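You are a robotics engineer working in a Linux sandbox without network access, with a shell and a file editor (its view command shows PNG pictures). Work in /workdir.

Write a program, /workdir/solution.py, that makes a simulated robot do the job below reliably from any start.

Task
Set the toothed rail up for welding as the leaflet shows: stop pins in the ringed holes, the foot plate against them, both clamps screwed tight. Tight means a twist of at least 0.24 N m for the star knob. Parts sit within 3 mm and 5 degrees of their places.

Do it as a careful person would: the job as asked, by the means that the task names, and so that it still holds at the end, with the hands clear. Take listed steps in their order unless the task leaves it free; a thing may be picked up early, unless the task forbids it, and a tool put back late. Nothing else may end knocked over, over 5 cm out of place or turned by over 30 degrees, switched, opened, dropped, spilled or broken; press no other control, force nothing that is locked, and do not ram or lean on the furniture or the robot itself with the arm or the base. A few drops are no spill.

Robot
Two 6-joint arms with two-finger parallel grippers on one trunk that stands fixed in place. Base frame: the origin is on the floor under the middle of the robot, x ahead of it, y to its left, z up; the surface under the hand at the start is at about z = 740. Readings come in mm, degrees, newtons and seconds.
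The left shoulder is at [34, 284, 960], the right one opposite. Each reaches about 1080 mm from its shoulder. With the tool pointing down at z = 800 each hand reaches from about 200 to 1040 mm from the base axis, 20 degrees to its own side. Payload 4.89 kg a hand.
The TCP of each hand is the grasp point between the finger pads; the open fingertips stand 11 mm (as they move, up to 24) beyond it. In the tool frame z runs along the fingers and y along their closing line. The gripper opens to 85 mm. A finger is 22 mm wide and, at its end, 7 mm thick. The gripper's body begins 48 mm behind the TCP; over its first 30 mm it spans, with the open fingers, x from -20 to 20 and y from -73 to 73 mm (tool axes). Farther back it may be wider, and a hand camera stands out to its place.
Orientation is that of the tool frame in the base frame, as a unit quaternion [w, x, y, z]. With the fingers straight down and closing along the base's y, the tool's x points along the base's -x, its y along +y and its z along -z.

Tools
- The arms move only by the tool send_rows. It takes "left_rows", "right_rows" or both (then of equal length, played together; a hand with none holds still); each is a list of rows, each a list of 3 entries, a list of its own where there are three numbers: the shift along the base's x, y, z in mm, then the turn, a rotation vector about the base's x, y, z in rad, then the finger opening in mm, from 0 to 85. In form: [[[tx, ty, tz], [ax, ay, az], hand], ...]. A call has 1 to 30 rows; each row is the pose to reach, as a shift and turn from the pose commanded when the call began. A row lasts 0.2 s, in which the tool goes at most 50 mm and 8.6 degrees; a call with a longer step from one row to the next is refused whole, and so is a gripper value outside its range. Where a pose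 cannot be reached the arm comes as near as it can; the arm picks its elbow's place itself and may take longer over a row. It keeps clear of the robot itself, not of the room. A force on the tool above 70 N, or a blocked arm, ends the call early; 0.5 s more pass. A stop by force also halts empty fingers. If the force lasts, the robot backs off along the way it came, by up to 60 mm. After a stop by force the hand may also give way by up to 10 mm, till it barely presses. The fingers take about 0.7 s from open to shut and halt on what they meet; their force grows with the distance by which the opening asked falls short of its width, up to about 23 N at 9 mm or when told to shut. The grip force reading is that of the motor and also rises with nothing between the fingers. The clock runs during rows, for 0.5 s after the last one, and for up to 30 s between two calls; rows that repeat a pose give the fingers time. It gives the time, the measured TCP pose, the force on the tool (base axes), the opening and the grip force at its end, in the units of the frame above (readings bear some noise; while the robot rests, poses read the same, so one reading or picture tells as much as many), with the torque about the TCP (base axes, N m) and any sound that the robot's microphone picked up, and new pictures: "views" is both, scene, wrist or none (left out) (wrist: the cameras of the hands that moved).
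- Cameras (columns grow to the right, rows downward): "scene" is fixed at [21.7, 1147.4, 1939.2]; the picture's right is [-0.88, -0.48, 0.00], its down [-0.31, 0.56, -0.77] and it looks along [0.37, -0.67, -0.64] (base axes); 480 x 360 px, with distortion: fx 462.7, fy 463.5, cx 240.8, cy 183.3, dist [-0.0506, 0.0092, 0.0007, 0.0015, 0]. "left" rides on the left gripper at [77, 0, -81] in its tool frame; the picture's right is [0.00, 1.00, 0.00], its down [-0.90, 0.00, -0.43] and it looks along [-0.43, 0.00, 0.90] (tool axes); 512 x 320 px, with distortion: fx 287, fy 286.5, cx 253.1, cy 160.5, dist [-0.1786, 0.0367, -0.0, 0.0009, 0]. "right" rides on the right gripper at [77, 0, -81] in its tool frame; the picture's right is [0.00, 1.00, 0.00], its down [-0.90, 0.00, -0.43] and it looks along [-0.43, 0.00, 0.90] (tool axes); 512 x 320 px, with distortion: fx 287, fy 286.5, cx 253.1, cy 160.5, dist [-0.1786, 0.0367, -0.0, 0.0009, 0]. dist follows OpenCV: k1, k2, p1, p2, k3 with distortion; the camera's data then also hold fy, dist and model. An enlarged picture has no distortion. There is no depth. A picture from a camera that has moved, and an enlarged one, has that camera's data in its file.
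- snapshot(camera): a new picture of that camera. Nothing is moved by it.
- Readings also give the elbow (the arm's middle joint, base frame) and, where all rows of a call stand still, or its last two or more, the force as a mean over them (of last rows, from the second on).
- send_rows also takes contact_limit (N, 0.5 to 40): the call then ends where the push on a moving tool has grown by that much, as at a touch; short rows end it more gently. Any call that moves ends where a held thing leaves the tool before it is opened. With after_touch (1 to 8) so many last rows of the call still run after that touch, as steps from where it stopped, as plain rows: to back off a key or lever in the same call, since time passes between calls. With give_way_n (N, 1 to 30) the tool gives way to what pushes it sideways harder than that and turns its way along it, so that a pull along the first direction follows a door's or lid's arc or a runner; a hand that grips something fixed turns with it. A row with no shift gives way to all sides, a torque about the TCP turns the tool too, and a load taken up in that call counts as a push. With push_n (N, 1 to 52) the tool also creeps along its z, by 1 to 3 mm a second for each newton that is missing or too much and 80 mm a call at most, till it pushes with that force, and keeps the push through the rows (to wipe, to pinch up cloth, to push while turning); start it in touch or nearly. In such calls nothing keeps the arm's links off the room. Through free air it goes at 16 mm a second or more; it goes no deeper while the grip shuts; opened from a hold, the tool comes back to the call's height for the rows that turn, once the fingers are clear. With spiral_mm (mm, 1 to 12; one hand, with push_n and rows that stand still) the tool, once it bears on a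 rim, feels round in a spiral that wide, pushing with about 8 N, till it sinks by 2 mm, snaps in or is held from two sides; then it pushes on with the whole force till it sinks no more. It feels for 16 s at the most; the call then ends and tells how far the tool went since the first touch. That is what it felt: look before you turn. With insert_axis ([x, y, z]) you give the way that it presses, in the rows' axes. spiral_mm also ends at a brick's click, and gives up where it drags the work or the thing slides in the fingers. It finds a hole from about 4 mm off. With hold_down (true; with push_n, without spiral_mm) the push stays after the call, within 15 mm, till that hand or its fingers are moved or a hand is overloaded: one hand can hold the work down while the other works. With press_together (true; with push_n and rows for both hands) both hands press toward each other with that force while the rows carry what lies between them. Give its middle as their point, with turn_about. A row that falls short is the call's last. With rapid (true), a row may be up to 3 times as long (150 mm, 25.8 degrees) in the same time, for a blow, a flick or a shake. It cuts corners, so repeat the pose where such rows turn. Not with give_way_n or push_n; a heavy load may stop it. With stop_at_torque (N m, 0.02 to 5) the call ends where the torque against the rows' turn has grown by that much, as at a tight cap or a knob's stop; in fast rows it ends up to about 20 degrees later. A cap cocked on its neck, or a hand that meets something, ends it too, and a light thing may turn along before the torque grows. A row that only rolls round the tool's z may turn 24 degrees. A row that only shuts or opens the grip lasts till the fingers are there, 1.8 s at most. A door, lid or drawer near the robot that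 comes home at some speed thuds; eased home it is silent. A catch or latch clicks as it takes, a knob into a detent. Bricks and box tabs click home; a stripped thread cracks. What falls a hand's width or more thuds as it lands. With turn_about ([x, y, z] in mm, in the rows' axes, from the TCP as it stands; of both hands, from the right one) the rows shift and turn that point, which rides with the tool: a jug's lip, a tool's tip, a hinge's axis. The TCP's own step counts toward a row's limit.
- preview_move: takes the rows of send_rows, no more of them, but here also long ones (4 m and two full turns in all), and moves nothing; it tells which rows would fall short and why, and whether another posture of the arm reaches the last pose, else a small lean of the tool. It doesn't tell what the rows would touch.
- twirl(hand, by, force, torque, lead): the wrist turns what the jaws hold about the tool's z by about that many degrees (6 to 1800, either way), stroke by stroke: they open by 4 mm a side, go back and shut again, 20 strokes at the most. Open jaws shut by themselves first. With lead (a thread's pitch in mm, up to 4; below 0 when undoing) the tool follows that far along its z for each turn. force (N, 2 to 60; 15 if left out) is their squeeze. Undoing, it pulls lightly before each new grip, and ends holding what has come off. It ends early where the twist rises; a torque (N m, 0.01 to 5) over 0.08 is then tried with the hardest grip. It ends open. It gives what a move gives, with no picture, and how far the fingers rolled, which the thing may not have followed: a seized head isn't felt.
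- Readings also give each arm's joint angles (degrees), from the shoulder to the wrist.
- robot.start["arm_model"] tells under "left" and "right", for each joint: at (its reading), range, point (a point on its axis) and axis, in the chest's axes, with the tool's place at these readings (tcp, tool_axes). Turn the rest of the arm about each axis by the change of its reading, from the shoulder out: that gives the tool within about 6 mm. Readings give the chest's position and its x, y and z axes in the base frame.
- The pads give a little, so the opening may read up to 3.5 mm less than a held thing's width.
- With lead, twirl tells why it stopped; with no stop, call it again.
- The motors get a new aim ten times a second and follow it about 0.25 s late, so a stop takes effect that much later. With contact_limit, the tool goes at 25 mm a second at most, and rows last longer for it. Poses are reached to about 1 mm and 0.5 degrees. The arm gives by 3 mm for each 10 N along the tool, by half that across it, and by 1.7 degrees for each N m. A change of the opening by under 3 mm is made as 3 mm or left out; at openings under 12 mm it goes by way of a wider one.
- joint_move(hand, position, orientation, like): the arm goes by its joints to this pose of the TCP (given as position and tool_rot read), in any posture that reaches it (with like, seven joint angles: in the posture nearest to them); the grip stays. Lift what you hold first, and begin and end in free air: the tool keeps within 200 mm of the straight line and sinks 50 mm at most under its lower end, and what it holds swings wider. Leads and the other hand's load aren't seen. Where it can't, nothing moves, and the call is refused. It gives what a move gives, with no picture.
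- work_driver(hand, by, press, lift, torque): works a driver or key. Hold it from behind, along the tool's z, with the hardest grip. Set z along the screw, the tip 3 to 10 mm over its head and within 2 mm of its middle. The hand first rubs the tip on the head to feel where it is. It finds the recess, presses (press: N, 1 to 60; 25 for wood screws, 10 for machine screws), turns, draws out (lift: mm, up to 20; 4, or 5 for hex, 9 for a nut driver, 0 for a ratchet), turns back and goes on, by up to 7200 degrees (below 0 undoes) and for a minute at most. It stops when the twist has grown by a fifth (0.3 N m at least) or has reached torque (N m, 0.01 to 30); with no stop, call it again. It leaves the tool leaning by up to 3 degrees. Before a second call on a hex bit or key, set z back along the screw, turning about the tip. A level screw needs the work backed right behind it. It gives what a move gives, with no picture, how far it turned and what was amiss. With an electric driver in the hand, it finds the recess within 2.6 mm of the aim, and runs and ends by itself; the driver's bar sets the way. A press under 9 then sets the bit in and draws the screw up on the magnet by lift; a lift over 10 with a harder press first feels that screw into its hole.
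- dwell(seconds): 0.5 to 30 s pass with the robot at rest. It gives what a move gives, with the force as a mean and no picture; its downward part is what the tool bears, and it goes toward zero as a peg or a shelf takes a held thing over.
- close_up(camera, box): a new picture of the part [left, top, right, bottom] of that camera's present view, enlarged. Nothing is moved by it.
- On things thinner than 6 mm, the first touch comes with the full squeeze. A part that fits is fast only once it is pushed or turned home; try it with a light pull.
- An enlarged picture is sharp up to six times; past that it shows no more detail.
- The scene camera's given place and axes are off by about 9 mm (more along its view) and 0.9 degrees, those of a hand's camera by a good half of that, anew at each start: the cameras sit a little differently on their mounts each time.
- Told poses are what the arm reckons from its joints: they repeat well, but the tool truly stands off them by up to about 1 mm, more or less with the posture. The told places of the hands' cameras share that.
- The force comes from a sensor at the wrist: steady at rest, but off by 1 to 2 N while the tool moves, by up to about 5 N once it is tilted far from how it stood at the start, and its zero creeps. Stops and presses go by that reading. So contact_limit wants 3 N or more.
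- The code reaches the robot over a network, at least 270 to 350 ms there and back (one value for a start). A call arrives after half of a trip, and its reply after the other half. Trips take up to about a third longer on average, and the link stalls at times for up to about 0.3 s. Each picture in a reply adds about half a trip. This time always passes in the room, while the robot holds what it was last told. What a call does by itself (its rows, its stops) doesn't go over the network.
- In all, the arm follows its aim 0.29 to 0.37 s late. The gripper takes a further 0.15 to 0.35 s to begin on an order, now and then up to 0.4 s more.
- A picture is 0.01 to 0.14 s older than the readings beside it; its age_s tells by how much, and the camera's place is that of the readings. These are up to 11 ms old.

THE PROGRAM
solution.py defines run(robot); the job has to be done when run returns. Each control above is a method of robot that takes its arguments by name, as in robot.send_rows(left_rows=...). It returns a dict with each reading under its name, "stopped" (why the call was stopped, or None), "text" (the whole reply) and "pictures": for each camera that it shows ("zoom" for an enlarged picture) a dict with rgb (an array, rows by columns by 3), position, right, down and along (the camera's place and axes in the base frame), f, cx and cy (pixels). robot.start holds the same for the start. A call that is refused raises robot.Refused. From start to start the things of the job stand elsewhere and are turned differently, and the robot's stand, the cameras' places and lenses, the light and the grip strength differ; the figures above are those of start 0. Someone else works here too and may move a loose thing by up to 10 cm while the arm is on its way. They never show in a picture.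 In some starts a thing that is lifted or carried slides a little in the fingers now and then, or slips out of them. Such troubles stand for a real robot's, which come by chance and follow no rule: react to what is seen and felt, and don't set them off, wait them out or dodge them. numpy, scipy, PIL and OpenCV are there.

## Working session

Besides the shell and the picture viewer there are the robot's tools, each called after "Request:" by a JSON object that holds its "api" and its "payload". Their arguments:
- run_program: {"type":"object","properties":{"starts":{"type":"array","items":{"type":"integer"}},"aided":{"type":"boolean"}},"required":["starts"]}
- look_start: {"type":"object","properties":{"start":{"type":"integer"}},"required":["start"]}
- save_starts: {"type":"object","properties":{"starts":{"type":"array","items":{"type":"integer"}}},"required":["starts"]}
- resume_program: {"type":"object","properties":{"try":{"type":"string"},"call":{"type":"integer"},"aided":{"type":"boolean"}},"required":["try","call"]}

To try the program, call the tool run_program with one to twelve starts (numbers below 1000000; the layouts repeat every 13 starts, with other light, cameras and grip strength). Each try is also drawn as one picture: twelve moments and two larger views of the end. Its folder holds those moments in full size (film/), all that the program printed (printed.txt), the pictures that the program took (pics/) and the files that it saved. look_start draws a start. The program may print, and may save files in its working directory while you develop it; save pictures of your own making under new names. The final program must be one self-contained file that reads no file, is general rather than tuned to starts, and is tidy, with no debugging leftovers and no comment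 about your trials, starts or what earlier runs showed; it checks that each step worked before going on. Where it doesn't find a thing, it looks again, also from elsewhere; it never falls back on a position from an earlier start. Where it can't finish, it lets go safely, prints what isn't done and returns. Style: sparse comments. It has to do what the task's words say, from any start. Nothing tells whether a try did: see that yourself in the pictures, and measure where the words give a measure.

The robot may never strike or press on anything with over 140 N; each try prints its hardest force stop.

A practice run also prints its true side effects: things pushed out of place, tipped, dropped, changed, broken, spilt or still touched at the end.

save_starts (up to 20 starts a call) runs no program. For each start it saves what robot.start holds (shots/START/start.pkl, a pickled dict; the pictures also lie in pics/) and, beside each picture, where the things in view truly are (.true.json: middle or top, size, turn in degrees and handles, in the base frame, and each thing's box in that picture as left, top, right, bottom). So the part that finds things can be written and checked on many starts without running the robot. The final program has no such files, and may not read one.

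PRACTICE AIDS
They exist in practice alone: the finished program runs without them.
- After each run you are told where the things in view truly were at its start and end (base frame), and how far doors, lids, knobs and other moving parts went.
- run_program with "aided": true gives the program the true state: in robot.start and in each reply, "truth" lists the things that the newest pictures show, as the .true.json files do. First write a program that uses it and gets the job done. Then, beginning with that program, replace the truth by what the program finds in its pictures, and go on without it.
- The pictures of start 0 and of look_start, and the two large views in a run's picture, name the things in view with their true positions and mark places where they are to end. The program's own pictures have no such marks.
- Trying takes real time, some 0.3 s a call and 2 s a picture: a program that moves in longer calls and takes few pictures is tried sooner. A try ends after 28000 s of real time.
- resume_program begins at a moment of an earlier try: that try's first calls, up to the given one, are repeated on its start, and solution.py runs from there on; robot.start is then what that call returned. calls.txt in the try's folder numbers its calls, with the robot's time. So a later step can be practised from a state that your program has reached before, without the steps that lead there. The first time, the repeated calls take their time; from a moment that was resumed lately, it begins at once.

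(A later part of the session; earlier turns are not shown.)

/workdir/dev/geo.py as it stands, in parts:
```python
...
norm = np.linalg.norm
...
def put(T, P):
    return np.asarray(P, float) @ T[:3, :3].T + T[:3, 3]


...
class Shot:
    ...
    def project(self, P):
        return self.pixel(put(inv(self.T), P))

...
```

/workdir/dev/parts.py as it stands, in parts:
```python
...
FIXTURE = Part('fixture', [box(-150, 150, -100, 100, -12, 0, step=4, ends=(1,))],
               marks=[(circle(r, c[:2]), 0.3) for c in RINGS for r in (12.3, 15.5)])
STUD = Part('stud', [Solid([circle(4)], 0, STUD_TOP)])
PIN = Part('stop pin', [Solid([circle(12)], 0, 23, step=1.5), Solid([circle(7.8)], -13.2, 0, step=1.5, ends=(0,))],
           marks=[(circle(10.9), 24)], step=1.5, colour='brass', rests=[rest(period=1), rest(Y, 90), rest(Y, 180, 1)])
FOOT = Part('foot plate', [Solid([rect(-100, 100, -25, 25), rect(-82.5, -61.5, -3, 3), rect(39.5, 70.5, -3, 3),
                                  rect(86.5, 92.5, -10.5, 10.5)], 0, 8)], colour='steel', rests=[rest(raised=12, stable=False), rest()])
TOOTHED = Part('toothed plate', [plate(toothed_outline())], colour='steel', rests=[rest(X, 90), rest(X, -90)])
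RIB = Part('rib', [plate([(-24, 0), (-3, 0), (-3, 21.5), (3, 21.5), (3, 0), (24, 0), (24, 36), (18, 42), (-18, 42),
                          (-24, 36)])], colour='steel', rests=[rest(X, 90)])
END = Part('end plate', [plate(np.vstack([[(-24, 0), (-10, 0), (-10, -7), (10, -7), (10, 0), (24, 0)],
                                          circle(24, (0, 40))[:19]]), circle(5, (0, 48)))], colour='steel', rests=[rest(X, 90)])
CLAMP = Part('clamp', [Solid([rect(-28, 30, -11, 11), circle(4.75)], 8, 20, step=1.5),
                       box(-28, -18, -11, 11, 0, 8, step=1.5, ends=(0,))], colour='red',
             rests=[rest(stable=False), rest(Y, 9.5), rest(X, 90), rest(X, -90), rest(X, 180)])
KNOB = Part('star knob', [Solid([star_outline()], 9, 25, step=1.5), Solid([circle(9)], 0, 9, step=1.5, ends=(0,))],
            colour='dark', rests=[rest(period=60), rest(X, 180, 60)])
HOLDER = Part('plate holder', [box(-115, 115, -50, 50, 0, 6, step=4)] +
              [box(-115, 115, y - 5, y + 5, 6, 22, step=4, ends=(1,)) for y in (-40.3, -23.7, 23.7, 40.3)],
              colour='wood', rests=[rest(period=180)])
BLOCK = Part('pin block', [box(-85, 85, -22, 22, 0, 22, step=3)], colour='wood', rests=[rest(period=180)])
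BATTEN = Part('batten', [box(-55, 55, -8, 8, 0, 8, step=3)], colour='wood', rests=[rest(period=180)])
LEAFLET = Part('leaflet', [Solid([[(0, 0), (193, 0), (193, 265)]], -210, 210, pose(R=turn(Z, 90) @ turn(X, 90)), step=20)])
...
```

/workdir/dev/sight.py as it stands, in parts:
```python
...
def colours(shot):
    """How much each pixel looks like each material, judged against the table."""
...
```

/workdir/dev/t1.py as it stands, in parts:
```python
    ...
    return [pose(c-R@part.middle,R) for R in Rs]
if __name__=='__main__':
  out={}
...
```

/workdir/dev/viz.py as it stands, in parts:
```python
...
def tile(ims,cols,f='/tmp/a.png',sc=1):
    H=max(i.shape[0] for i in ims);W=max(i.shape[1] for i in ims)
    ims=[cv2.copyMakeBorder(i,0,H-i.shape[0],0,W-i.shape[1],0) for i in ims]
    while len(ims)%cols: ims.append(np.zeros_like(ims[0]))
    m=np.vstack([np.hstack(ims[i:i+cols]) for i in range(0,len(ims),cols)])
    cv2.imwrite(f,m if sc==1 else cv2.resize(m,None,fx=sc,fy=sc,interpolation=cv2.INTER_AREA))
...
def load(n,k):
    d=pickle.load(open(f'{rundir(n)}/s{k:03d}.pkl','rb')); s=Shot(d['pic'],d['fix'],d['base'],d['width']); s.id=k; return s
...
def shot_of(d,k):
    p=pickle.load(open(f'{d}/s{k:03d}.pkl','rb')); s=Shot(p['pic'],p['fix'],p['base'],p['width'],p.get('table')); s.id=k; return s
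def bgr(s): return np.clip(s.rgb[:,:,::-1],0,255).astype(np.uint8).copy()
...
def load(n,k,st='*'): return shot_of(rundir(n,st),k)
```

Request:
{"api": "run_program", "payload": {"starts": [45,46,47,48,49,50,51,52], "aided": true}}

```text
start 45: the program ran to its end; ended at 831 s after 479 calls; force stops 0; side effects: none; picture: runs/018_start45/film.png
truly, at the start (base frame, mm): stop pin middle [668.0, -197.0, 759.0], turned 102.0 degrees; stop pin middle [742.0, -231.0, 759.0], turned -15.0 degrees; stop pin middle [754.0, -359.0, 759.0], turned 75.0 degrees; slotted foot plate middle [504.0, 185.0, 756.0], turned -126.0 degrees; toothed plate middle [695.0, 246.0, 776.0], turned -89.0 degrees; notched rib middle [630.0, 326.0, 767.0], turned -89.0 degrees; notched rib middle [631.0, 244.0, 767.0], turned -89.0 degrees; round-topped end plate middle [631.0, 162.0, 781.0], turned -89.0 degrees; strap clamp middle [425.0, -288.0, 747.0], turned 30.0 degrees; strap clamp middle [573.0, -332.0, 750.0], turned -56.0 degrees; star knob middle [547.0, -405.0, 752.0], turned 140.0 degrees; star knob middle [617.0, -429.0, 752.0], turned -158.0 degrees; plate holder middle [663.0, 245.0, 751.0], turned -89.0 degrees; batten middle [574.0, -295.0, 744.0], turned -56.0 degrees; plate rest middle [506.0, 187.0, 746.0], turned -126.0 degrees; pin block middle [688.0, -320.0, 751.0], turned -90.0 degrees
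truly, at the end (base frame, mm): stop pin middle [667.0, -194.0, 759.0], turned 91.0 degrees; stop pin middle [740.0, -214.0, 759.0], turned -1.0 degrees; stop pin middle [707.0, -222.0, 752.0], turned 67.0 degrees; slotted foot plate middle [517.0, 168.0, 756.0], turned -157.0 degrees; toothed plate middle [571.0, -10.0, 779.0], turned -89.0 degrees; notched rib middle [581.0, -65.0, 787.0], turned 180.0 degrees; notched rib middle [662.0, 197.0, 757.0], turned -89.0 degrees; round-topped end plate middle [595.0, -25.0, 784.0], turned 83.0 degrees; strap clamp middle [528.0, 15.0, 786.0], turned -64.0 degrees; strap clamp middle [455.0, -180.0, 747.0], turned -143.0 degrees; star knob middle [542.0, -338.0, 758.0], turned -172.0 degrees; star knob middle [587.0, -491.0, 752.0], turned 112.0 degrees; pin block middle [688.0, -321.0, 751.0], turned -90.0 degrees; batten middle [574.0, -295.0, 744.0], turned -56.0 degrees; leaflet middle [902.0, -114.0, 873.0], turned -85.0 degrees; plate rest middle [513.0, 186.0, 746.0], turned -134.0 degrees
DROP stop pin [ 650. -149.  777.] 815 [26, 27, 28, 29, 30, 31]
DROP stop pin [ 716. -176.  741.] 802 [36, 37, 38, 39, 40, 41]
DROP stop pin [ 654. -138.  777.] 815 [46, 47, 48, 49, 50, 51]
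DROP foot plate [525. 128. 741.] 831 [58, 59, 60, 61, 62, 63]
DROP end plate [585. -84. 777.] 895 [73, 74, 75, 76, 77, 78]
DROP rib [614. 174. 741.] 821 [81, 82, 83, 84, 85, 86]
DROP rib [581. -40. 777.] 880 [89, 90, 91, 92, 93, 94]
DROP clamp [536.  63. 777.] 839 [99, 100, 101, 102, 103, 104]
DROP clamp [538. -80. 777.] 861 [109, 110, 111, 112, 113, 114]
DROP star knob [ 543. -310.  741.] 795 [119, 120, 121, 122, 123, 124]
DROP star knob [ 602. -371.  741.] 795 [129, 130, 131, 132, 133, 134]

start 46: the program ran to its end; ended at 917 s after 522 calls; force stops 0; side effects: none; picture: runs/018_start46/film.png
truly, at the start (base frame, mm): stop pin middle [619.0, -307.0, 759.0], turned -153.0 degrees; stop pin middle [609.0, -469.0, 759.0], turned -54.0 degrees; stop pin middle [579.0, -534.0, 759.0], turned -41.0 degrees; slotted foot plate middle [510.0, 206.0, 756.0], turned -83.0 degrees; toothed plate middle [679.0, 176.0, 776.0], turned -94.0 degrees; notched rib middle [620.0, 261.0, 767.0], turned -94.0 degrees; notched rib middle [615.0, 179.0, 767.0], turned -94.0 degrees; round-topped end plate middle [610.0, 97.0, 781.0], turned -94.0 degrees; strap clamp middle [440.0, -218.0, 747.0], turned -175.0 degrees; strap clamp middle [554.0, -404.0, 750.0], turned -82.0 degrees; star knob middle [823.0, -365.0, 752.0], turned -143.0 degrees; star knob middle [447.0, -28.0, 752.0], turned 30.0 degrees; plate holder middle [647.0, 177.0, 751.0], turned -94.0 degrees; batten middle [571.0, -371.0, 744.0], turned -82.0 degrees; plate rest middle [509.0, 208.0, 746.0], turned -83.0 degrees; leaflet middle [901.0, 5.0, 873.0], turned -103.0 degrees
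truly, at the end (base frame, mm): stop pin middle [568.0, 45.0, 782.0], turned -152.0 degrees; stop pin middle [618.0, -4.0, 782.0], turned -54.0 degrees; stop pin middle [618.0, -105.0, 782.0], turned -40.0 degrees; slotted foot plate middle [560.0, -29.0, 796.0], turned -98.0 degrees; toothed plate middle [680.0, 179.0, 776.0], turned -93.0 degrees; notched rib middle [634.0, -74.0, 784.0], turned 154.0 degrees; notched rib middle [599.0, -39.0, 792.0], turned 161.0 degrees; round-topped end plate middle [645.0, -78.0, 779.0], turned -124.0 degrees; strap clamp middle [531.0, 22.0, 804.0], turned -130.0 degrees; strap clamp middle [568.0, -242.0, 747.0], turned -85.0 degrees; star knob middle [730.0, -285.0, 752.0], turned -134.0 degrees; star knob middle [458.0, -49.0, 758.0], turned 9.0 degrees; pin block middle [688.0, -370.0, 751.0], turned -90.0 degrees; leaflet middle [901.0, 5.0, 873.0], turned -103.0 degrees; batten middle [571.0, -371.0, 744.0], turned -82.0 degrees; plate rest middle [509.0, 208.0, 746.0], turned -83.0 degrees
The foot plate is looked for again: it slipped out.
  LOST [567. -22. 831.] from [508. 206. 755.] 59
SLID toothed plate [ 0.08 -0.03  0.02 -0.01 -5.48  0.02] [0.76 0.86 0.89] 4.8 65
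SLID toothed plate [ 2.62 -0.13 -1.42 -0.03 -9.74  0.05] [0.67 0.67 0.84] 4.8 67
seat toothed plate 3 [ 0.47 -0.8  12.81 -0.15  0.2   0.25]
seat toothed plate 4 [-0.07  0.22 12.69 -0.19  0.19  0.27]
seat toothed plate 5 [ 0.45 -0.21 12.69 -0.21  0.19  0.29]
seat toothed plate 6 [-1.04 -0.58 13.13 -0.2   0.24  0.29]
seat toothed plate 7 [-1.04  0.44 12.82 -0.21  0.21  0.28]
seat toothed plate 8 [ 0.18  0.09 12.59 -0.24  0.16  0.27]
seat toothed plate 9 [ 0.73  0.05 12.55 -0.16 -0.17  0.27]
seat toothed plate 10 [-0.26  0.41 12.55 -0.19 -0.16  0.26]
seat toothed plate 11 [-0.76 -1.29 12.76 -0.19 -0.14  0.24]
seat toothed plate 3 [ 0.08 -0.37 11.13 -0.48 -0.22  0.45]
seat toothed plate 4 [-0.17 -0.13 10.96  0.06 -0.16  0.51]
seat toothed plate 5 [-0.4   0.06 10.94  0.03 -0.17  0.55]
The toothed plate is looked for again: it does not go in.
  LOST [678. 177. 787.] from [678. 176. 776.] 86
DROP end plate [ 583. -133.  777.] 860 [91, 92, 93, 94, 95, 96]
DROP rib [580. -20. 777.] 868 [99, 100, 101, 102, 103, 104]
DROP rib [581. -80. 777.] 866 [107, 108, 109, 110, 111, 112]
DROP clamp [538.  20. 777.] 830 [117, 118, 119, 120, 121, 122]
DROP clamp [ 541. -191.  777.] 808 [127, 128, 129, 130, 131, 132]
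DROP star knob [491.  -4. 740.] 809 [137, 138, 139, 140, 141, 142]
DROP star knob [ 679. -248.  740.] 807 [147, 148, 149, 150, 151, 152]

start 47: the program ran to its end; ended at 852 s after 453 calls; force stops 0; side effects: none; picture: runs/018_start47/film.png
truly, at the start (base frame, mm): stop pin middle [837.0, -164.0, 759.0], turned 116.0 degrees; stop pin middle [905.0, -302.0, 759.0], turned -72.0 degrees; stop pin middle [960.0, -373.0, 759.0], turned 72.0 degrees; slotted foot plate middle [631.0, 294.0, 756.0], turned -90.0 degrees; toothed plate middle [818.0, 345.0, 776.0], turned -82.0 degrees; notched rib middle [743.0, 415.0, 767.0], turned -82.0 degrees; notched rib middle [755.0, 334.0, 767.0], turned -82.0 degrees; round-topped end plate middle [767.0, 253.0, 781.0], turned -82.0 degrees; strap clamp middle [616.0, -226.0, 750.0], turned -69.0 degrees; strap clamp middle [637.0, -282.0, 750.0], turned -69.0 degrees; star knob middle [819.0, -99.0, 752.0], turned 25.0 degrees; star knob middle [662.0, -426.0, 752.0], turned 174.0 degrees; plate rest middle [631.0, 297.0, 746.0], turned -90.0 degrees; batten middle [646.0, -247.0, 744.0], turned -69.0 degrees; pin block middle [788.0, -270.0, 751.0], turned -90.0 degrees; plate holder middle [787.0, 339.0, 751.0], turned -82.0 degrees
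truly, at the end (base frame, mm): stop pin middle [753.0, -36.0, 789.0], turned 112.0 degrees; stop pin middle [718.0, 95.0, 782.0], turned -80.0 degrees; stop pin middle [884.0, -256.0, 752.0], turned 32.0 degrees; slotted foot plate middle [641.0, 247.0, 769.0], turned -92.0 degrees; toothed plate middle [666.0, 41.0, 779.0], turned -88.0 degrees; notched rib middle [780.0, 147.0, 779.0], turned 4.0 degrees; notched rib middle [708.0, 207.0, 761.0], turned 61.0 degrees; round-topped end plate middle [865.0, 39.0, 742.0], turned 169.0 degrees; strap clamp middle [536.0, -121.0, 750.0], turned -34.0 degrees; strap clamp middle [637.0, -282.0, 750.0], turned -69.0 degrees; star knob middle [716.0, -29.0, 794.0], turned -157.0 degrees; star knob middle [642.0, -88.0, 789.0], turned 179.0 degrees; batten middle [646.0, -247.0, 744.0], turned -69.0 degrees; plate rest middle [631.0, 297.0, 746.0], turned -90.0 degrees; leaflet middle [1008.0, 81.0, 873.0], turned -98.0 degrees; pin block middle [788.0, -270.0, 751.0], turned -90.0 degrees
DROP stop pin [765. -35. 777.] 815 [26, 27, 28, 29, 30, 31]
DROP stop pin [717.  96. 777.] 815 [36, 37, 38, 39, 40, 41]
DROP stop pin [ 821. -162.  740.] 800 [46, 47, 48, 49, 50, 51]
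DROP foot plate [652. 178. 740.] 831 [58, 59, 60, 61, 62, 63]
DROP end plate [687. -32. 777.] 894 [73, 74, 75, 76, 77, 78]
DROP rib [725. 237. 740.] 824 [81, 82, 83, 84, 85, 86]
DROP rib [685.  42. 777.] 879 [89, 90, 91, 92, 93, 94]
lost it has been moved
EXAMINE nothing clamp [ 614.33 -225.6   750.18] 0.00 98
  search [ 614. -226.  740.] 99 [array([ 547., -169.,  750.])]
DROP clamp [623. -53. 777.] 832 [104, 105, 106, 107, 108, 109]
DROP star knob [717.  23. 777.] 848 [114, 115, 116, 117, 118, 119]
DROP star knob [637. -30. 777.] 839 [124, 125, 126, 127, 128, 129]

start 48: the program crashed; ended at 106 s after 54 calls; force stops 0; side effects: none; picture: runs/018_start48/film.png
truly, at the start (base frame, mm): stop pin middle [642.0, -268.0, 752.0], turned -90.0 degrees; stop pin middle [793.0, -326.0, 759.0], turned -149.0 degrees; stop pin middle [847.0, -400.0, 759.0], turned -111.0 degrees; slotted foot plate middle [571.0, 201.0, 756.0], turned -76.0 degrees; toothed plate middle [753.0, 270.0, 776.0], turned -70.0 degrees; notched rib middle [666.0, 324.0, 767.0], turned -70.0 degrees; notched rib middle [693.0, 246.0, 767.0], turned -70.0 degrees; round-topped end plate middle [721.0, 169.0, 781.0], turned -70.0 degrees; strap clamp middle [551.0, -260.0, 747.0], turned -30.0 degrees; strap clamp middle [575.0, -405.0, 747.0], turned 72.0 degrees; star knob middle [561.0, -565.0, 752.0], turned 137.0 degrees; star knob middle [477.0, -379.0, 752.0], turned -9.0 degrees; plate rest middle [571.0, 204.0, 746.0], turned -76.0 degrees; batten middle [640.0, -335.0, 744.0], turned -90.0 degrees; pin block middle [712.0, -341.0, 751.0], turned -91.0 degrees; plate holder middle [723.0, 257.0, 751.0], turned -70.0 degrees
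truly, at the end (base frame, mm): stop pin middle [642.0, -268.0, 752.0], turned -90.0 degrees; stop pin middle [793.0, -326.0, 759.0], turned -149.0 degrees; stop pin middle [847.0, -400.0, 759.0], turned -111.0 degrees; slotted foot plate middle [571.0, 201.0, 756.0], turned -76.0 degrees; toothed plate middle [753.0, 270.0, 776.0], turned -70.0 degrees; notched rib middle [666.0, 324.0, 767.0], turned -70.0 degrees; notched rib middle [693.0, 246.0, 767.0], turned -70.0 degrees; round-topped end plate middle [721.0, 169.0, 781.0], turned -70.0 degrees; strap clamp middle [551.0, -260.0, 747.0], turned -30.0 degrees; strap clamp middle [575.0, -405.0, 747.0], turned 72.0 degrees; star knob middle [561.0, -565.0, 752.0], turned 137.0 degrees; star knob middle [477.0, -379.0, 752.0], turned -9.0 degrees; batten middle [640.0, -335.0, 744.0], turned -90.0 degrees; pin block middle [712.0, -341.0, 751.0], turned -91.0 degrees; leaflet middle [955.0, -25.0, 873.0], turned -83.0 degrees; plate rest middle [571.0, 204.0, 746.0], turned -76.0 degrees
Traceback (most recent call last):
  File "solution.py", line 1558, in run
    step(*arguments)
    ~~~~^^^^^^^^^^^^
  File "solution.py", line 1334, in set_pin
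    return self.bring(PIN, [self.F @ pose(ring, turn(Z, a)) for a in range(0, 360, 15)], 14)
           ~~~~~~~~~~^^^^^^^^^^^^^^^^^^^^^^^^^^^^^^^^^^^^^^^^^^^^^^^^^^^^^^^^^^^^^^^^^^^^^^^
  File "solution.py", line 1532, in bring
    self.drop(part, goals, depth, facing)
    ~~~~~~~~~^^^^^^^^^^^^^^^^^^^^^^^^^^^^
  File "solution.py", line 1497, in drop
    self.take(thing, plan)
    ~~~~~~~~~^^^^^^^^^^^^^
  File "solution.py", line 1200, in take
    arm, part, grip = self.active, thing.part, plan.grip
                                               ^^^^^^^^^
AttributeError: 'NoneType' object has no attribute 'grip'

start 49: the program crashed; ended at 190 s after 108 calls; force stops 0; side effects: none; picture: runs/018_start49/film.png
truly, at the start (base frame, mm): stop pin middle [606.0, -247.0, 759.0], turned 8.0 degrees; stop pin middle [802.0, -372.0, 752.0], turned -112.0 degrees; stop pin middle [584.0, -569.0, 759.0], turned 51.0 degrees; slotted foot plate middle [517.0, 244.0, 756.0], turned -99.0 degrees; toothed plate middle [727.0, 184.0, 776.0], turned -100.0 degrees; notched rib middle [678.0, 275.0, 767.0], turned -100.0 degrees; notched rib middle [664.0, 194.0, 767.0], turned -100.0 degrees; round-topped end plate middle [650.0, 113.0, 781.0], turned -100.0 degrees; strap clamp middle [493.0, -316.0, 747.0], turned -26.0 degrees; strap clamp middle [552.0, -357.0, 747.0], turned 0.0 degrees; star knob middle [493.0, -403.0, 752.0], turned 149.0 degrees; star knob middle [485.0, -476.0, 752.0], turned 69.0 degrees; batten middle [590.0, -335.0, 744.0], turned -90.0 degrees; pin block middle [729.0, -345.0, 751.0], turned -108.0 degrees; plate holder middle [695.0, 188.0, 751.0], turned -100.0 degrees; plate rest middle [518.0, 246.0, 746.0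], turned -99.0 degrees
truly, at the end (base frame, mm): stop pin middle [643.0, -175.0, 789.0], turned 1.0 degrees; stop pin middle [802.0, -372.0, 752.0], turned -112.0 degrees; stop pin middle [584.0, -569.0, 759.0], turned 51.0 degrees; slotted foot plate middle [517.0, 244.0, 756.0], turned -99.0 degrees; toothed plate middle [727.0, 184.0, 776.0], turned -100.0 degrees; notched rib middle [678.0, 275.0, 767.0], turned -100.0 degrees; notched rib middle [664.0, 194.0, 767.0], turned -100.0 degrees; round-topped end plate middle [650.0, 113.0, 781.0], turned -100.0 degrees; strap clamp middle [493.0, -316.0, 747.0], turned -26.0 degrees; strap clamp middle [552.0, -357.0, 747.0], turned 0.0 degrees; star knob middle [493.0, -403.0, 752.0], turned 149.0 degrees; star knob middle [485.0, -476.0, 752.0], turned 69.0 degrees; pin block middle [729.0, -345.0, 751.0], turned -108.0 degrees; batten middle [590.0, -335.0, 744.0], turned -90.0 degrees; leaflet middle [924.0, -123.0, 873.0], turned -93.0 degrees; plate rest middle [518.0, 246.0, 746.0], turned -99.0 degrees
lost it has been moved
EXAMINE nothing stop pin [ 606.5  -247.98  758.9 ] 0.00 25
  search [ 606. -248.  740.] 26 [array([ 652., -279.,  758.]), array([566.,  32., 789.])]
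DROP stop pin [ 636. -157.  777.] 815 [31, 32, 33, 34, 35, 36]
Traceback (most recent call last):
  File "solution.py", line 1558, in run
    step(*arguments)
    ~~~~^^^^^^^^^^^^
  File "solution.py", line 1334, in set_pin
    return self.bring(PIN, [self.F @ pose(ring, turn(Z, a)) for a in range(0, 360, 15)], 14)
           ~~~~~~~~~~^^^^^^^^^^^^^^^^^^^^^^^^^^^^^^^^^^^^^^^^^^^^^^^^^^^^^^^^^^^^^^^^^^^^^^^
  File "solution.py", line 1532, in bring
    self.drop(part, goals, depth, facing)
    ~~~~~~~~~^^^^^^^^^^^^^^^^^^^^^^^^^^^^
  File "solution.py", line 1497, in drop
    self.take(thing, plan)
    ~~~~~~~~~^^^^^^^^^^^^^
  File "solution.py", line 1200, in take
    arm, part, grip = self.active, thing.part, plan.grip
                                               ^^^^^^^^^
AttributeError: 'NoneType' object has no attribute 'grip'

start 50: the program ran to its end; ended at 831 s after 457 calls; force stops 0; side effects: none; picture: runs/018_start50/film.png
truly, at the start (base frame, mm): stop pin middle [772.0, -136.0, 759.0], turned -27.0 degrees; stop pin middle [598.0, -372.0, 759.0], turned 48.0 degrees; stop pin middle [718.0, -503.0, 759.0], turned -31.0 degrees; slotted foot plate middle [506.0, 185.0, 756.0], turned -88.0 degrees; toothed plate middle [746.0, 296.0, 776.0], turned -91.0 degrees; notched rib middle [683.0, 378.0, 767.0], turned -91.0 degrees; notched rib middle [682.0, 296.0, 767.0], turned -91.0 degrees; round-topped end plate middle [680.0, 214.0, 781.0], turned -91.0 degrees; strap clamp middle [576.0, -235.0, 747.0], turned -104.0 degrees; strap clamp middle [518.0, -364.0, 747.0], turned 70.0 degrees; star knob middle [828.0, -377.0, 752.0], turned -65.0 degrees; star knob middle [680.0, -428.0, 752.0], turned 101.0 degrees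; plate holder middle [714.0, 296.0, 751.0], turned -91.0 degrees; batten middle [640.0, -285.0, 744.0], turned -90.0 degrees; pin block middle [738.0, -320.0, 751.0], turned -90.0 degrees; plate rest middle [506.0, 187.0, 746.0], turned -88.0 degrees
truly, at the end (base frame, mm): stop pin middle [618.0, 95.0, 782.0], turned -28.0 degrees; stop pin middle [668.0, 45.0, 782.0], turned 50.0 degrees; stop pin middle [668.0, -55.0, 782.0], turned -33.0 degrees; slotted foot plate middle [631.0, -17.0, 781.0], turned -90.0 degrees; toothed plate middle [631.0, -10.0, 808.0], turned -90.0 degrees; notched rib middle [703.0, 63.0, 783.0], turned 14.0 degrees; notched rib middle [635.0, 170.0, 742.0], turned -50.0 degrees; round-topped end plate middle [707.0, 101.0, 779.0], turned -83.0 degrees; strap clamp middle [590.0, 12.0, 787.0], turned -97.0 degrees; strap clamp middle [531.0, -329.0, 747.0], turned 81.0 degrees; star knob middle [504.0, -109.0, 755.0], turned -133.0 degrees; star knob middle [665.0, -345.0, 752.0], turned 104.0 degrees; plate rest middle [506.0, 187.0, 746.0], turned -88.0 degrees; batten middle [640.0, -285.0, 744.0], turned -90.0 degrees; leaflet middle [954.0, 87.0, 873.0], turned -77.0 degrees; pin block middle [738.0, -320.0, 751.0], turned -90.0 degrees
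DROP end plate [654.  28. 777.] 891 [72, 73, 74, 75, 76, 77]
DROP rib [637.  53. 777.] 881 [80, 81, 82, 83, 84, 85]
DROP rib [634. -30. 777.] 881 [88, 89, 90, 91, 92, 93]
DROP clamp [591.  70. 777.] 831 [98, 99, 100, 101, 102, 103]
DROP clamp [ 530. -322.  740.] 790 [108, 109, 110, 111, 112, 113]
DROP star knob [ 654. -272.  740.] 797 [118, 119, 120, 121, 122, 123]
DROP star knob [590. -80. 777.] 851 [128, 129, 130, 131, 132, 133]

start 51: the program ran to its end; ended at 782 s after 448 calls; force stops 0; side effects: none; picture: runs/018_start51/film.png
truly, at the start (base frame, mm): stop pin middle [880.0, -214.0, 759.0], turned 107.0 degrees; stop pin middle [887.0, -373.0, 759.0], turned -41.0 degrees; stop pin middle [755.0, -491.0, 759.0], turned -124.0 degrees; slotted foot plate middle [614.0, 218.0, 756.0], turned -72.0 degrees; toothed plate middle [792.0, 207.0, 776.0], turned -93.0 degrees; notched rib middle [732.0, 291.0, 767.0], turned -93.0 degrees; notched rib middle [728.0, 209.0, 767.0], turned -93.0 degrees; round-topped end plate middle [724.0, 127.0, 781.0], turned -93.0 degrees; strap clamp middle [689.0, -294.0, 747.0], turned -10.0 degrees; strap clamp middle [618.0, -351.0, 747.0], turned -156.0 degrees; star knob middle [567.0, -146.0, 752.0], turned -113.0 degrees; star knob middle [545.0, -341.0, 752.0], turned -20.0 degrees; plate rest middle [613.0, 220.0, 746.0], turned -72.0 degrees; batten middle [740.0, -335.0, 744.0], turned -90.0 degrees; pin block middle [838.0, -370.0, 751.0], turned -90.0 degrees; plate holder middle [760.0, 207.0, 751.0], turned -93.0 degrees
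truly, at the end (base frame, mm): stop pin middle [718.0, 45.0, 782.0], turned 110.0 degrees; stop pin middle [768.0, -5.0, 782.0], turned -40.0 degrees; stop pin middle [768.0, -105.0, 782.0], turned -123.0 degrees; slotted foot plate middle [731.0, -67.0, 781.0], turned -90.0 degrees; toothed plate middle [731.0, -60.0, 808.0], turned -90.0 degrees; notched rib middle [686.0, -9.0, 784.0], turned 0.0 degrees; notched rib middle [730.0, 128.0, 783.0], turned -123.0 degrees; round-topped end plate middle [744.0, -161.0, 811.0], turned -176.0 degrees; strap clamp middle [689.0, -290.0, 747.0], turned -10.0 degrees; strap clamp middle [639.0, -290.0, 747.0], turned -131.0 degrees; star knob middle [688.0, 20.0, 817.0], turned -61.0 degrees; star knob middle [688.0, -130.0, 817.0], turned -1.0 degrees; batten middle [740.0, -335.0, 744.0], turned -90.0 degrees; leaflet middle [1034.0, -165.0, 873.0], turned -94.0 degrees; pin block middle [838.0, -370.0, 751.0], turned -90.0 degrees; plate holder middle [760.0, 207.0, 751.0], turned -93.0 degrees
DROP end plate [ 730. -156.  776.] 894 [69, 70, 71, 72, 73, 74]
DROP rib [728.  84. 740.] 840 [77, 78, 79, 80, 81, 82]
DROP rib [730. -61. 776.] 879 [85, 86, 87, 88, 89, 90]
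DROP clamp [ 687. -237.  740.] 803 [95, 96, 97, 98, 99, 100]
DROP clamp [ 648. -253.  740.] 804 [105, 106, 107, 108, 109, 110]
DROP star knob [686.  20. 776.] 839 [115, 116, 117, 118, 119, 120]
DROP star knob [ 687. -130.  776.] 839 [125, 126, 127, 128, 129, 130]

start 52: the program ran to its end; ended at 795 s after 437 calls; force stops 0; side effects: fu rib0 on the floor; picture: runs/018_start52/film.png
truly, at the start (base frame, mm): stop pin middle [904.0, -169.0, 752.0], turned -58.0 degrees; stop pin middle [877.0, -308.0, 752.0], turned -109.0 degrees; stop pin middle [988.0, -354.0, 759.0], turned -92.0 degrees; slotted foot plate middle [631.0, 235.0, 756.0], turned -84.0 degrees; toothed plate middle [778.0, 235.0, 776.0], turned -95.0 degrees; notched rib middle [721.0, 320.0, 767.0], turned -95.0 degrees; notched rib middle [714.0, 239.0, 767.0], turned -95.0 degrees; round-topped end plate middle [707.0, 157.0, 781.0], turned -95.0 degrees; strap clamp middle [590.0, -102.0, 747.0], turned -83.0 degrees; strap clamp middle [686.0, -359.0, 750.0], turned -92.0 degrees; star knob middle [579.0, -204.0, 752.0], turned 53.0 degrees; star knob middle [654.0, -305.0, 752.0], turned -37.0 degrees; plate rest middle [631.0, 238.0, 746.0], turned -84.0 degrees; plate holder middle [746.0, 236.0, 751.0], turned -95.0 degrees; batten middle [708.0, -330.0, 744.0], turned -92.0 degrees; pin block middle [814.0, -266.0, 751.0], turned -111.0 degrees
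truly, at the end (base frame, mm): stop pin middle [596.0, -488.0, 752.0], turned 90.0 degrees; stop pin middle [791.0, -489.0, 752.0], turned 90.0 degrees; stop pin middle [768.0, -55.0, 782.0], turned -92.0 degrees; slotted foot plate middle [731.0, -15.0, 781.0], turned -91.0 degrees; toothed plate middle [732.0, -9.0, 808.0], turned -91.0 degrees; notched rib middle [654.0, 74.0, 779.0], turned -32.0 degrees; round-topped end plate middle [576.0, -64.0, 742.0], turned -61.0 degrees; strap clamp middle [660.0, 15.0, 779.0], turned -95.0 degrees; strap clamp middle [694.0, -356.0, 750.0], turned -92.0 degrees; star knob middle [593.0, -165.0, 752.0], turned 55.0 degrees; star knob middle [665.0, -220.0, 752.0], turned -22.0 degrees; pin block middle [814.0, -266.0, 751.0], turned -111.0 degrees; batten middle [711.0, -330.0, 744.0], turned -91.0 degrees; leaflet middle [1054.0, 49.0, 873.0], turned -85.0 degrees; plate rest middle [631.0, 238.0, 746.0], turned -84.0 degrees; plate holder middle [746.0, 236.0, 751.0], turned -95.0 degrees
DROP end plate [729. -99. 777.] 896 [65, 66, 67, 68, 69, 70]
DROP rib [729.  48. 777.] 881 [73, 74, 75, 76, 77, 78]
DROP rib [730. -31. 777.] 881 [81, 82, 83, 84, 85, 86]
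DROP clamp [683.  61. 777.] 829 [91, 92, 93, 94, 95, 96]
DROP clamp [ 686. -298.  740.] 795 [101, 102, 103, 104, 105, 106]
DROP star knob [622. -96. 740.] 807 [111, 112, 113, 114, 115, 116]
DROP star knob [ 675. -166.  777.] 811 [121, 122, 123, 124, 125, 126]
```

```bash
cd /workdir/dev; cat > dv.py <<'E'
from viz import *
from parts import *
import sys
PARTS={p.name:p for p in (FIXTURE,STUD,PIN,FOOT,TOOTHED,RIB,END,CLAMP,KNOB,HOLDER,BLOCK,BATTEN,LEAFLET)}
NAMES={'stop pin':'stop pin','foot plate':'slotted foot plate','toothed plate':'toothed plate','rib':'notched rib','end plate':'round-topped end plate','clamp':'strap clamp','star knob':'star knob'}
def cases(run=18):
    out=[]
    for d in sorted(glob.glob(f'/workdir/runs/{run:03d}_*')):
        try: L=pickle.load(open(d+'/drops.pkl','rb'))
        except Exception: continue
        for c in L:
            c['dir']=d; c['st']=int(d.split('start')[1])
            tr=c['truth']; tr=tr['things'] if isinstance(tr,dict) else tr
            known=pickle.load(open(f"{d}/s{c['ids'][0]:03d}.pkl",'rb'))['things']
            c['known']=[(PARTS[k[0]],k[1]) for k in known]
            kk=[put(T,p.middle) for p,T in c['known'] if p.name==c['part']]
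            cand=[t for t in tr if t['name']==NAMES[c['part']] and all(norm(np.array(t['centre'])-k)>12 for k in kk)]
            prev=[o['true']['centre'] for o in out if o['dir']==d and o['part']==c['part'] and o['true']]
            cand=[t for t in cand if all(norm(np.array(t['centre'])-k)>3 for k in prev)] or cand
            c['true']=min(cand,key=lambda t:norm(np.array(t['centre'])[:2]-c['at'][:2])) if cand else None
            out.append(c)
    return out
if __name__=='__main__':
    C=cases(); ims=[]
    for i,c in enumerate(C):
        t=c['true']
        print(i,c['st'],c['part'],'h',round(c['height']-c['at'][2]),'away',None if t is None else round(norm(np.array(t['centre'])[:2]-c['at'][:2])),t and (t['centre'][2],t['tilt']))
        if t and c['part'] in sys.argv[1].split(','):
            s=shot_of(c['dir'],c['ids'][1]); uv=s.project(np.array(t['centre']))
            im=np.clip(255*(bgr(s)/255)**0.7,0,255).astype(np.uint8)
            im=cv2.getRectSubPix(im,(250,200),tuple(map(float,np.clip(uv,(125,100),(387,220))))); cv2.putText(im,str(i),(5,20),0,.7,(0,255,255),2); ims.append(im)
    tile(ims,6)
E
python3 dv.py "rib,end plate,foot plate" | paste - - | column -t -s$'\t'
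```

```text
bash: column: command not found
```

View /tmp/a.png

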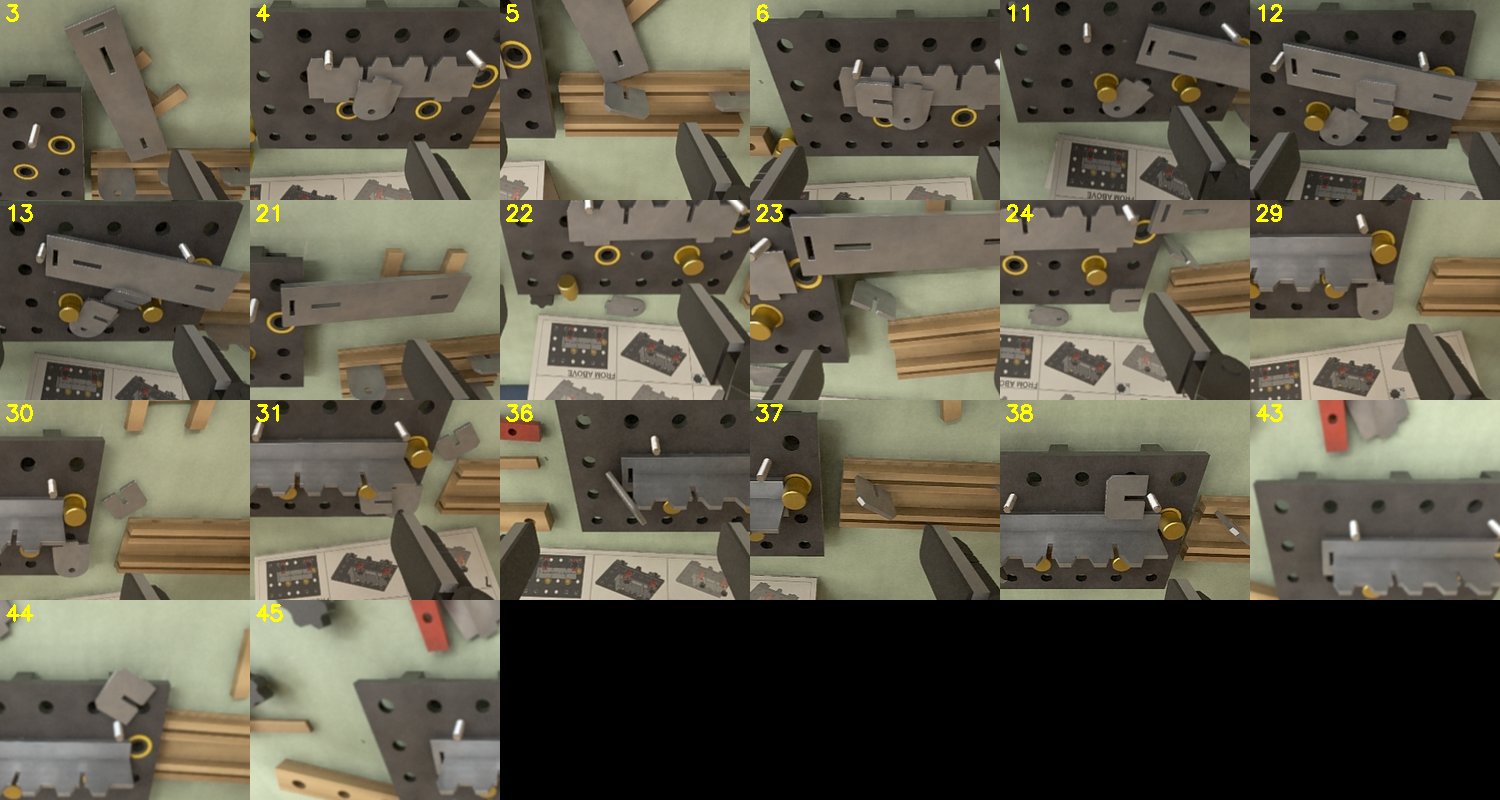

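```bash
cd /workdir/dev; python3 dv.py "stop pin,clamp,star knob" | paste - - 
```

```text
0 45 stop pin h 38 away 49 (759.0, 0)	1 45 stop pin h 62 away 42 (759.0, 0)
2 45 stop pin h 38 away 99 (752.0, 90)	3 45 foot plate h 91 away 41 (756.0, 0)
4 45 end plate h 118 away 60 (784.0, 98)	5 45 rib h 80 away 31 (783.0, 0)
6 45 rib h 103 away 25 (787.0, 98)	7 45 clamp h 62 away 48 (786.0, 4)
8 45 clamp h 84 away 130 (747.0, 9)	9 45 star knob h 55 away 28 (758.0, 90)
10 45 star knob h 55 away 121 (752.0, 180)	11 46 end plate h 84 away 83 (779.0, 90)
12 46 rib h 91 away 11 (802.0, 98)	13 46 rib h 89 away 45 (792.0, 91)
14 46 clamp h 53 away 7 (804.0, 44)	15 46 clamp h 32 away 58 (747.0, 9)
16 46 star knob h 69 away 56 (758.0, 90)	17 46 star knob h 67 away 63 (752.0, 0)
18 47 stop pin h 38 away 57 (789.0, 90)	19 47 stop pin h 38 away 1 (782.0, 0)
20 47 stop pin h 60 away 113 (752.0, 90)	21 47 foot plate h 91 away 70 (769.0, 9)
22 47 end plate h 117 away 192 (742.0, 90)	23 47 rib h 84 away 34 (761.0, 180)
24 47 rib h 103 away 142 (779.0, 90)	25 47 clamp h 55 away 110 (750.0, 180)
26 47 star knob h 71 away 52 (794.0, 90)	27 47 star knob h 63 away 59 (789.0, 0)
28 49 stop pin h 38 away 20 (789.0, 90)	29 50 end plate h 114 away 91 (779.0, 90)
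30 50 rib h 104 away 117 (742.0, 90)	31 50 rib h 104 away 115 (783.0, 98)
32 50 clamp h 54 away 58 (787.0, 0)	33 50 clamp h 50 away 7 (747.0, 9)
34 50 star knob h 57 away 74 (752.0, 0)	35 50 star knob h 75 away 91 (755.0, 52)
36 51 end plate h 118 away 15 (811.0, 47)	37 51 rib h 100 away 44 (783.0, 0)
38 51 rib h 103 away 68 (784.0, 90)	39 51 clamp h 63 away 53 (747.0, 9)
40 51 clamp h 64 away 38 (747.0, 9)	41 51 star knob h 62 away 2 (817.0, 0)
42 51 star knob h 62 away 1 (817.0, 0)	43 52 end plate h 119 away 157 (742.0, 90)
44 52 rib h 104 away 79 (779.0, 90)	45 52 rib h 104 away 712 (2.0, 90)
46 52 clamp h 52 away 51 (779.0, 0)	47 52 clamp h 55 away 58 (750.0, 0)
48 52 star knob h 67 away 75 (752.0, 0)	49 52 star knob h 34 away 55 (752.0, 0)
```

View /tmp/a.png

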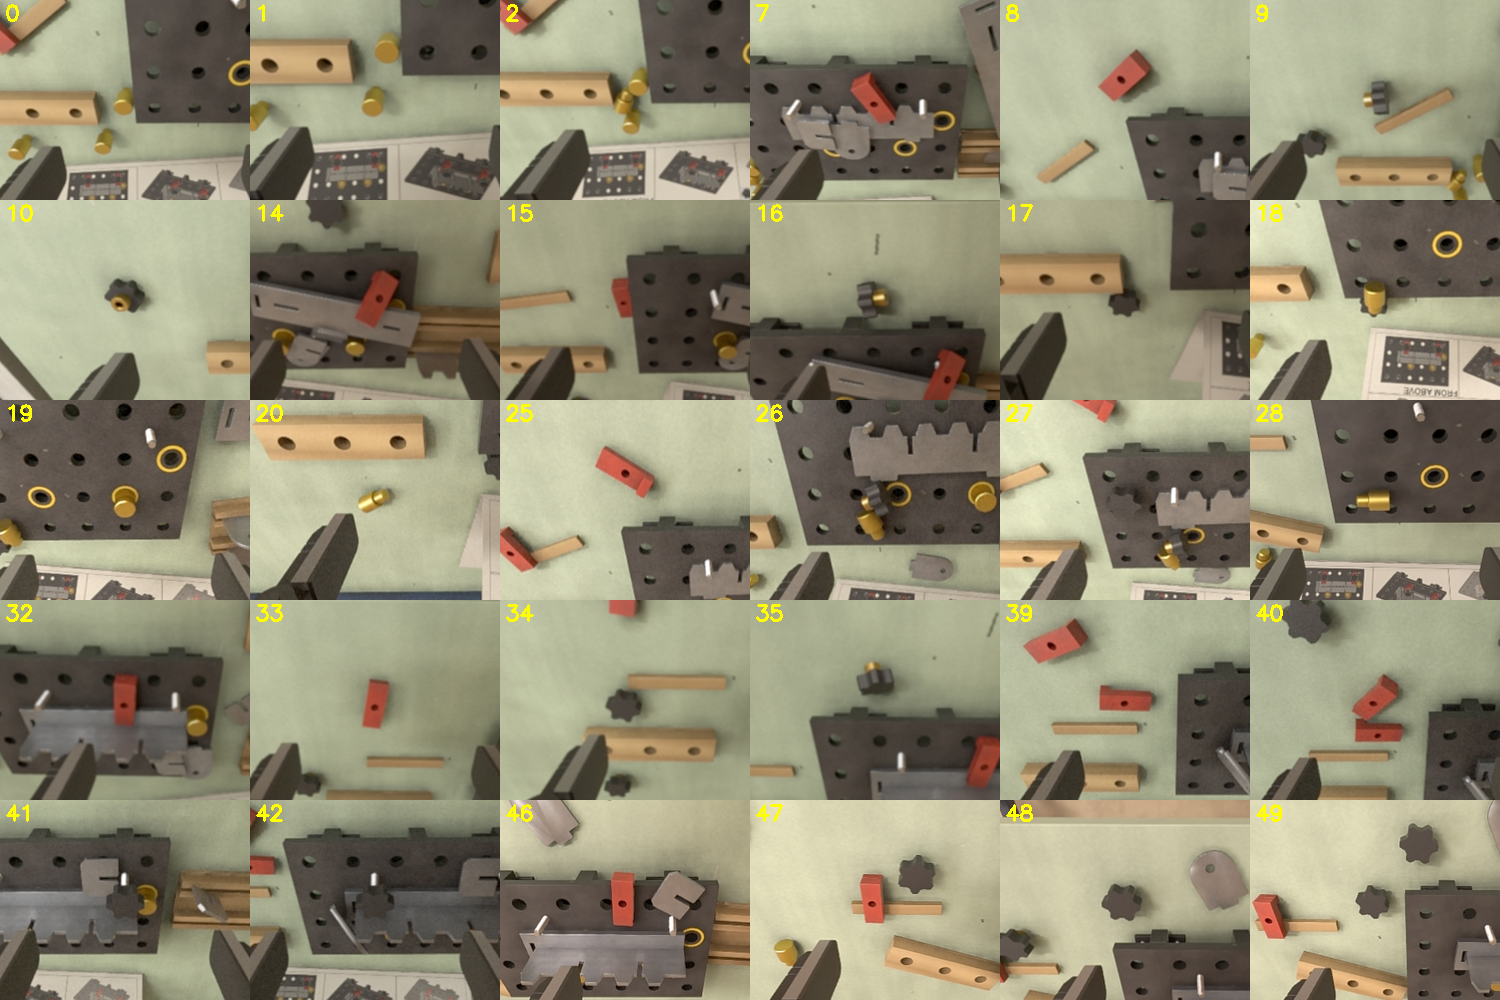

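```bash
cd /workdir/dev; cat > t7.py <<'E'
from dv import *
from sight import *
C=cases(); ims=[]
for i in map(int,sys.argv[2:]):
    c=C[i]
    s=shot_of(c['dir'],c['ids'][int(sys.argv[1])])
    m=colours(s)[PARTS[c['part']].colour]
    im=np.clip(255*(bgr(s)/255)**0.7,0,255).astype(np.uint8)
    ims+= [im, np.repeat((m*255).astype(np.uint8)[...,None],3,2)]
tile(ims,4,sc=0.75)
for t in (C[3]['truth']['things'] if isinstance(C[3]['truth'],dict) else C[3]['truth']): 
    if t['name'] in('plate rest','star knob','batten'): print(t)
E
python3 t7.py 0 6 13 24 31 38 44 27 35
```

```text
{'name': 'star knob', 'centre': [547.0, -405.0, 752.0], 'size': [35.0, 35.0, 25.0], 'yaw': 140.0, 'tilt': 0, 'foot_top_z': [740.0, 765.0]}
{'name': 'star knob', 'centre': [617.0, -429.0, 752.0], 'size': [35.0, 35.0, 25.0], 'yaw': -158.0, 'tilt': 0, 'foot_top_z': [740.0, 765.0]}
{'name': 'plate rest', 'centre': [513.0, 186.0, 746.0], 'size': [81.0, 70.0, 12.0], 'yaw': -134.0, 'tilt': 0, 'foot_top_z': [740.0, 752.0]}
{'name': 'batten', 'centre': [574.0, -295.0, 744.0], 'size': [110.0, 16.0, 8.0], 'yaw': -56.0, 'tilt': 0, 'foot_top_z': [740.0, 748.0]}
```

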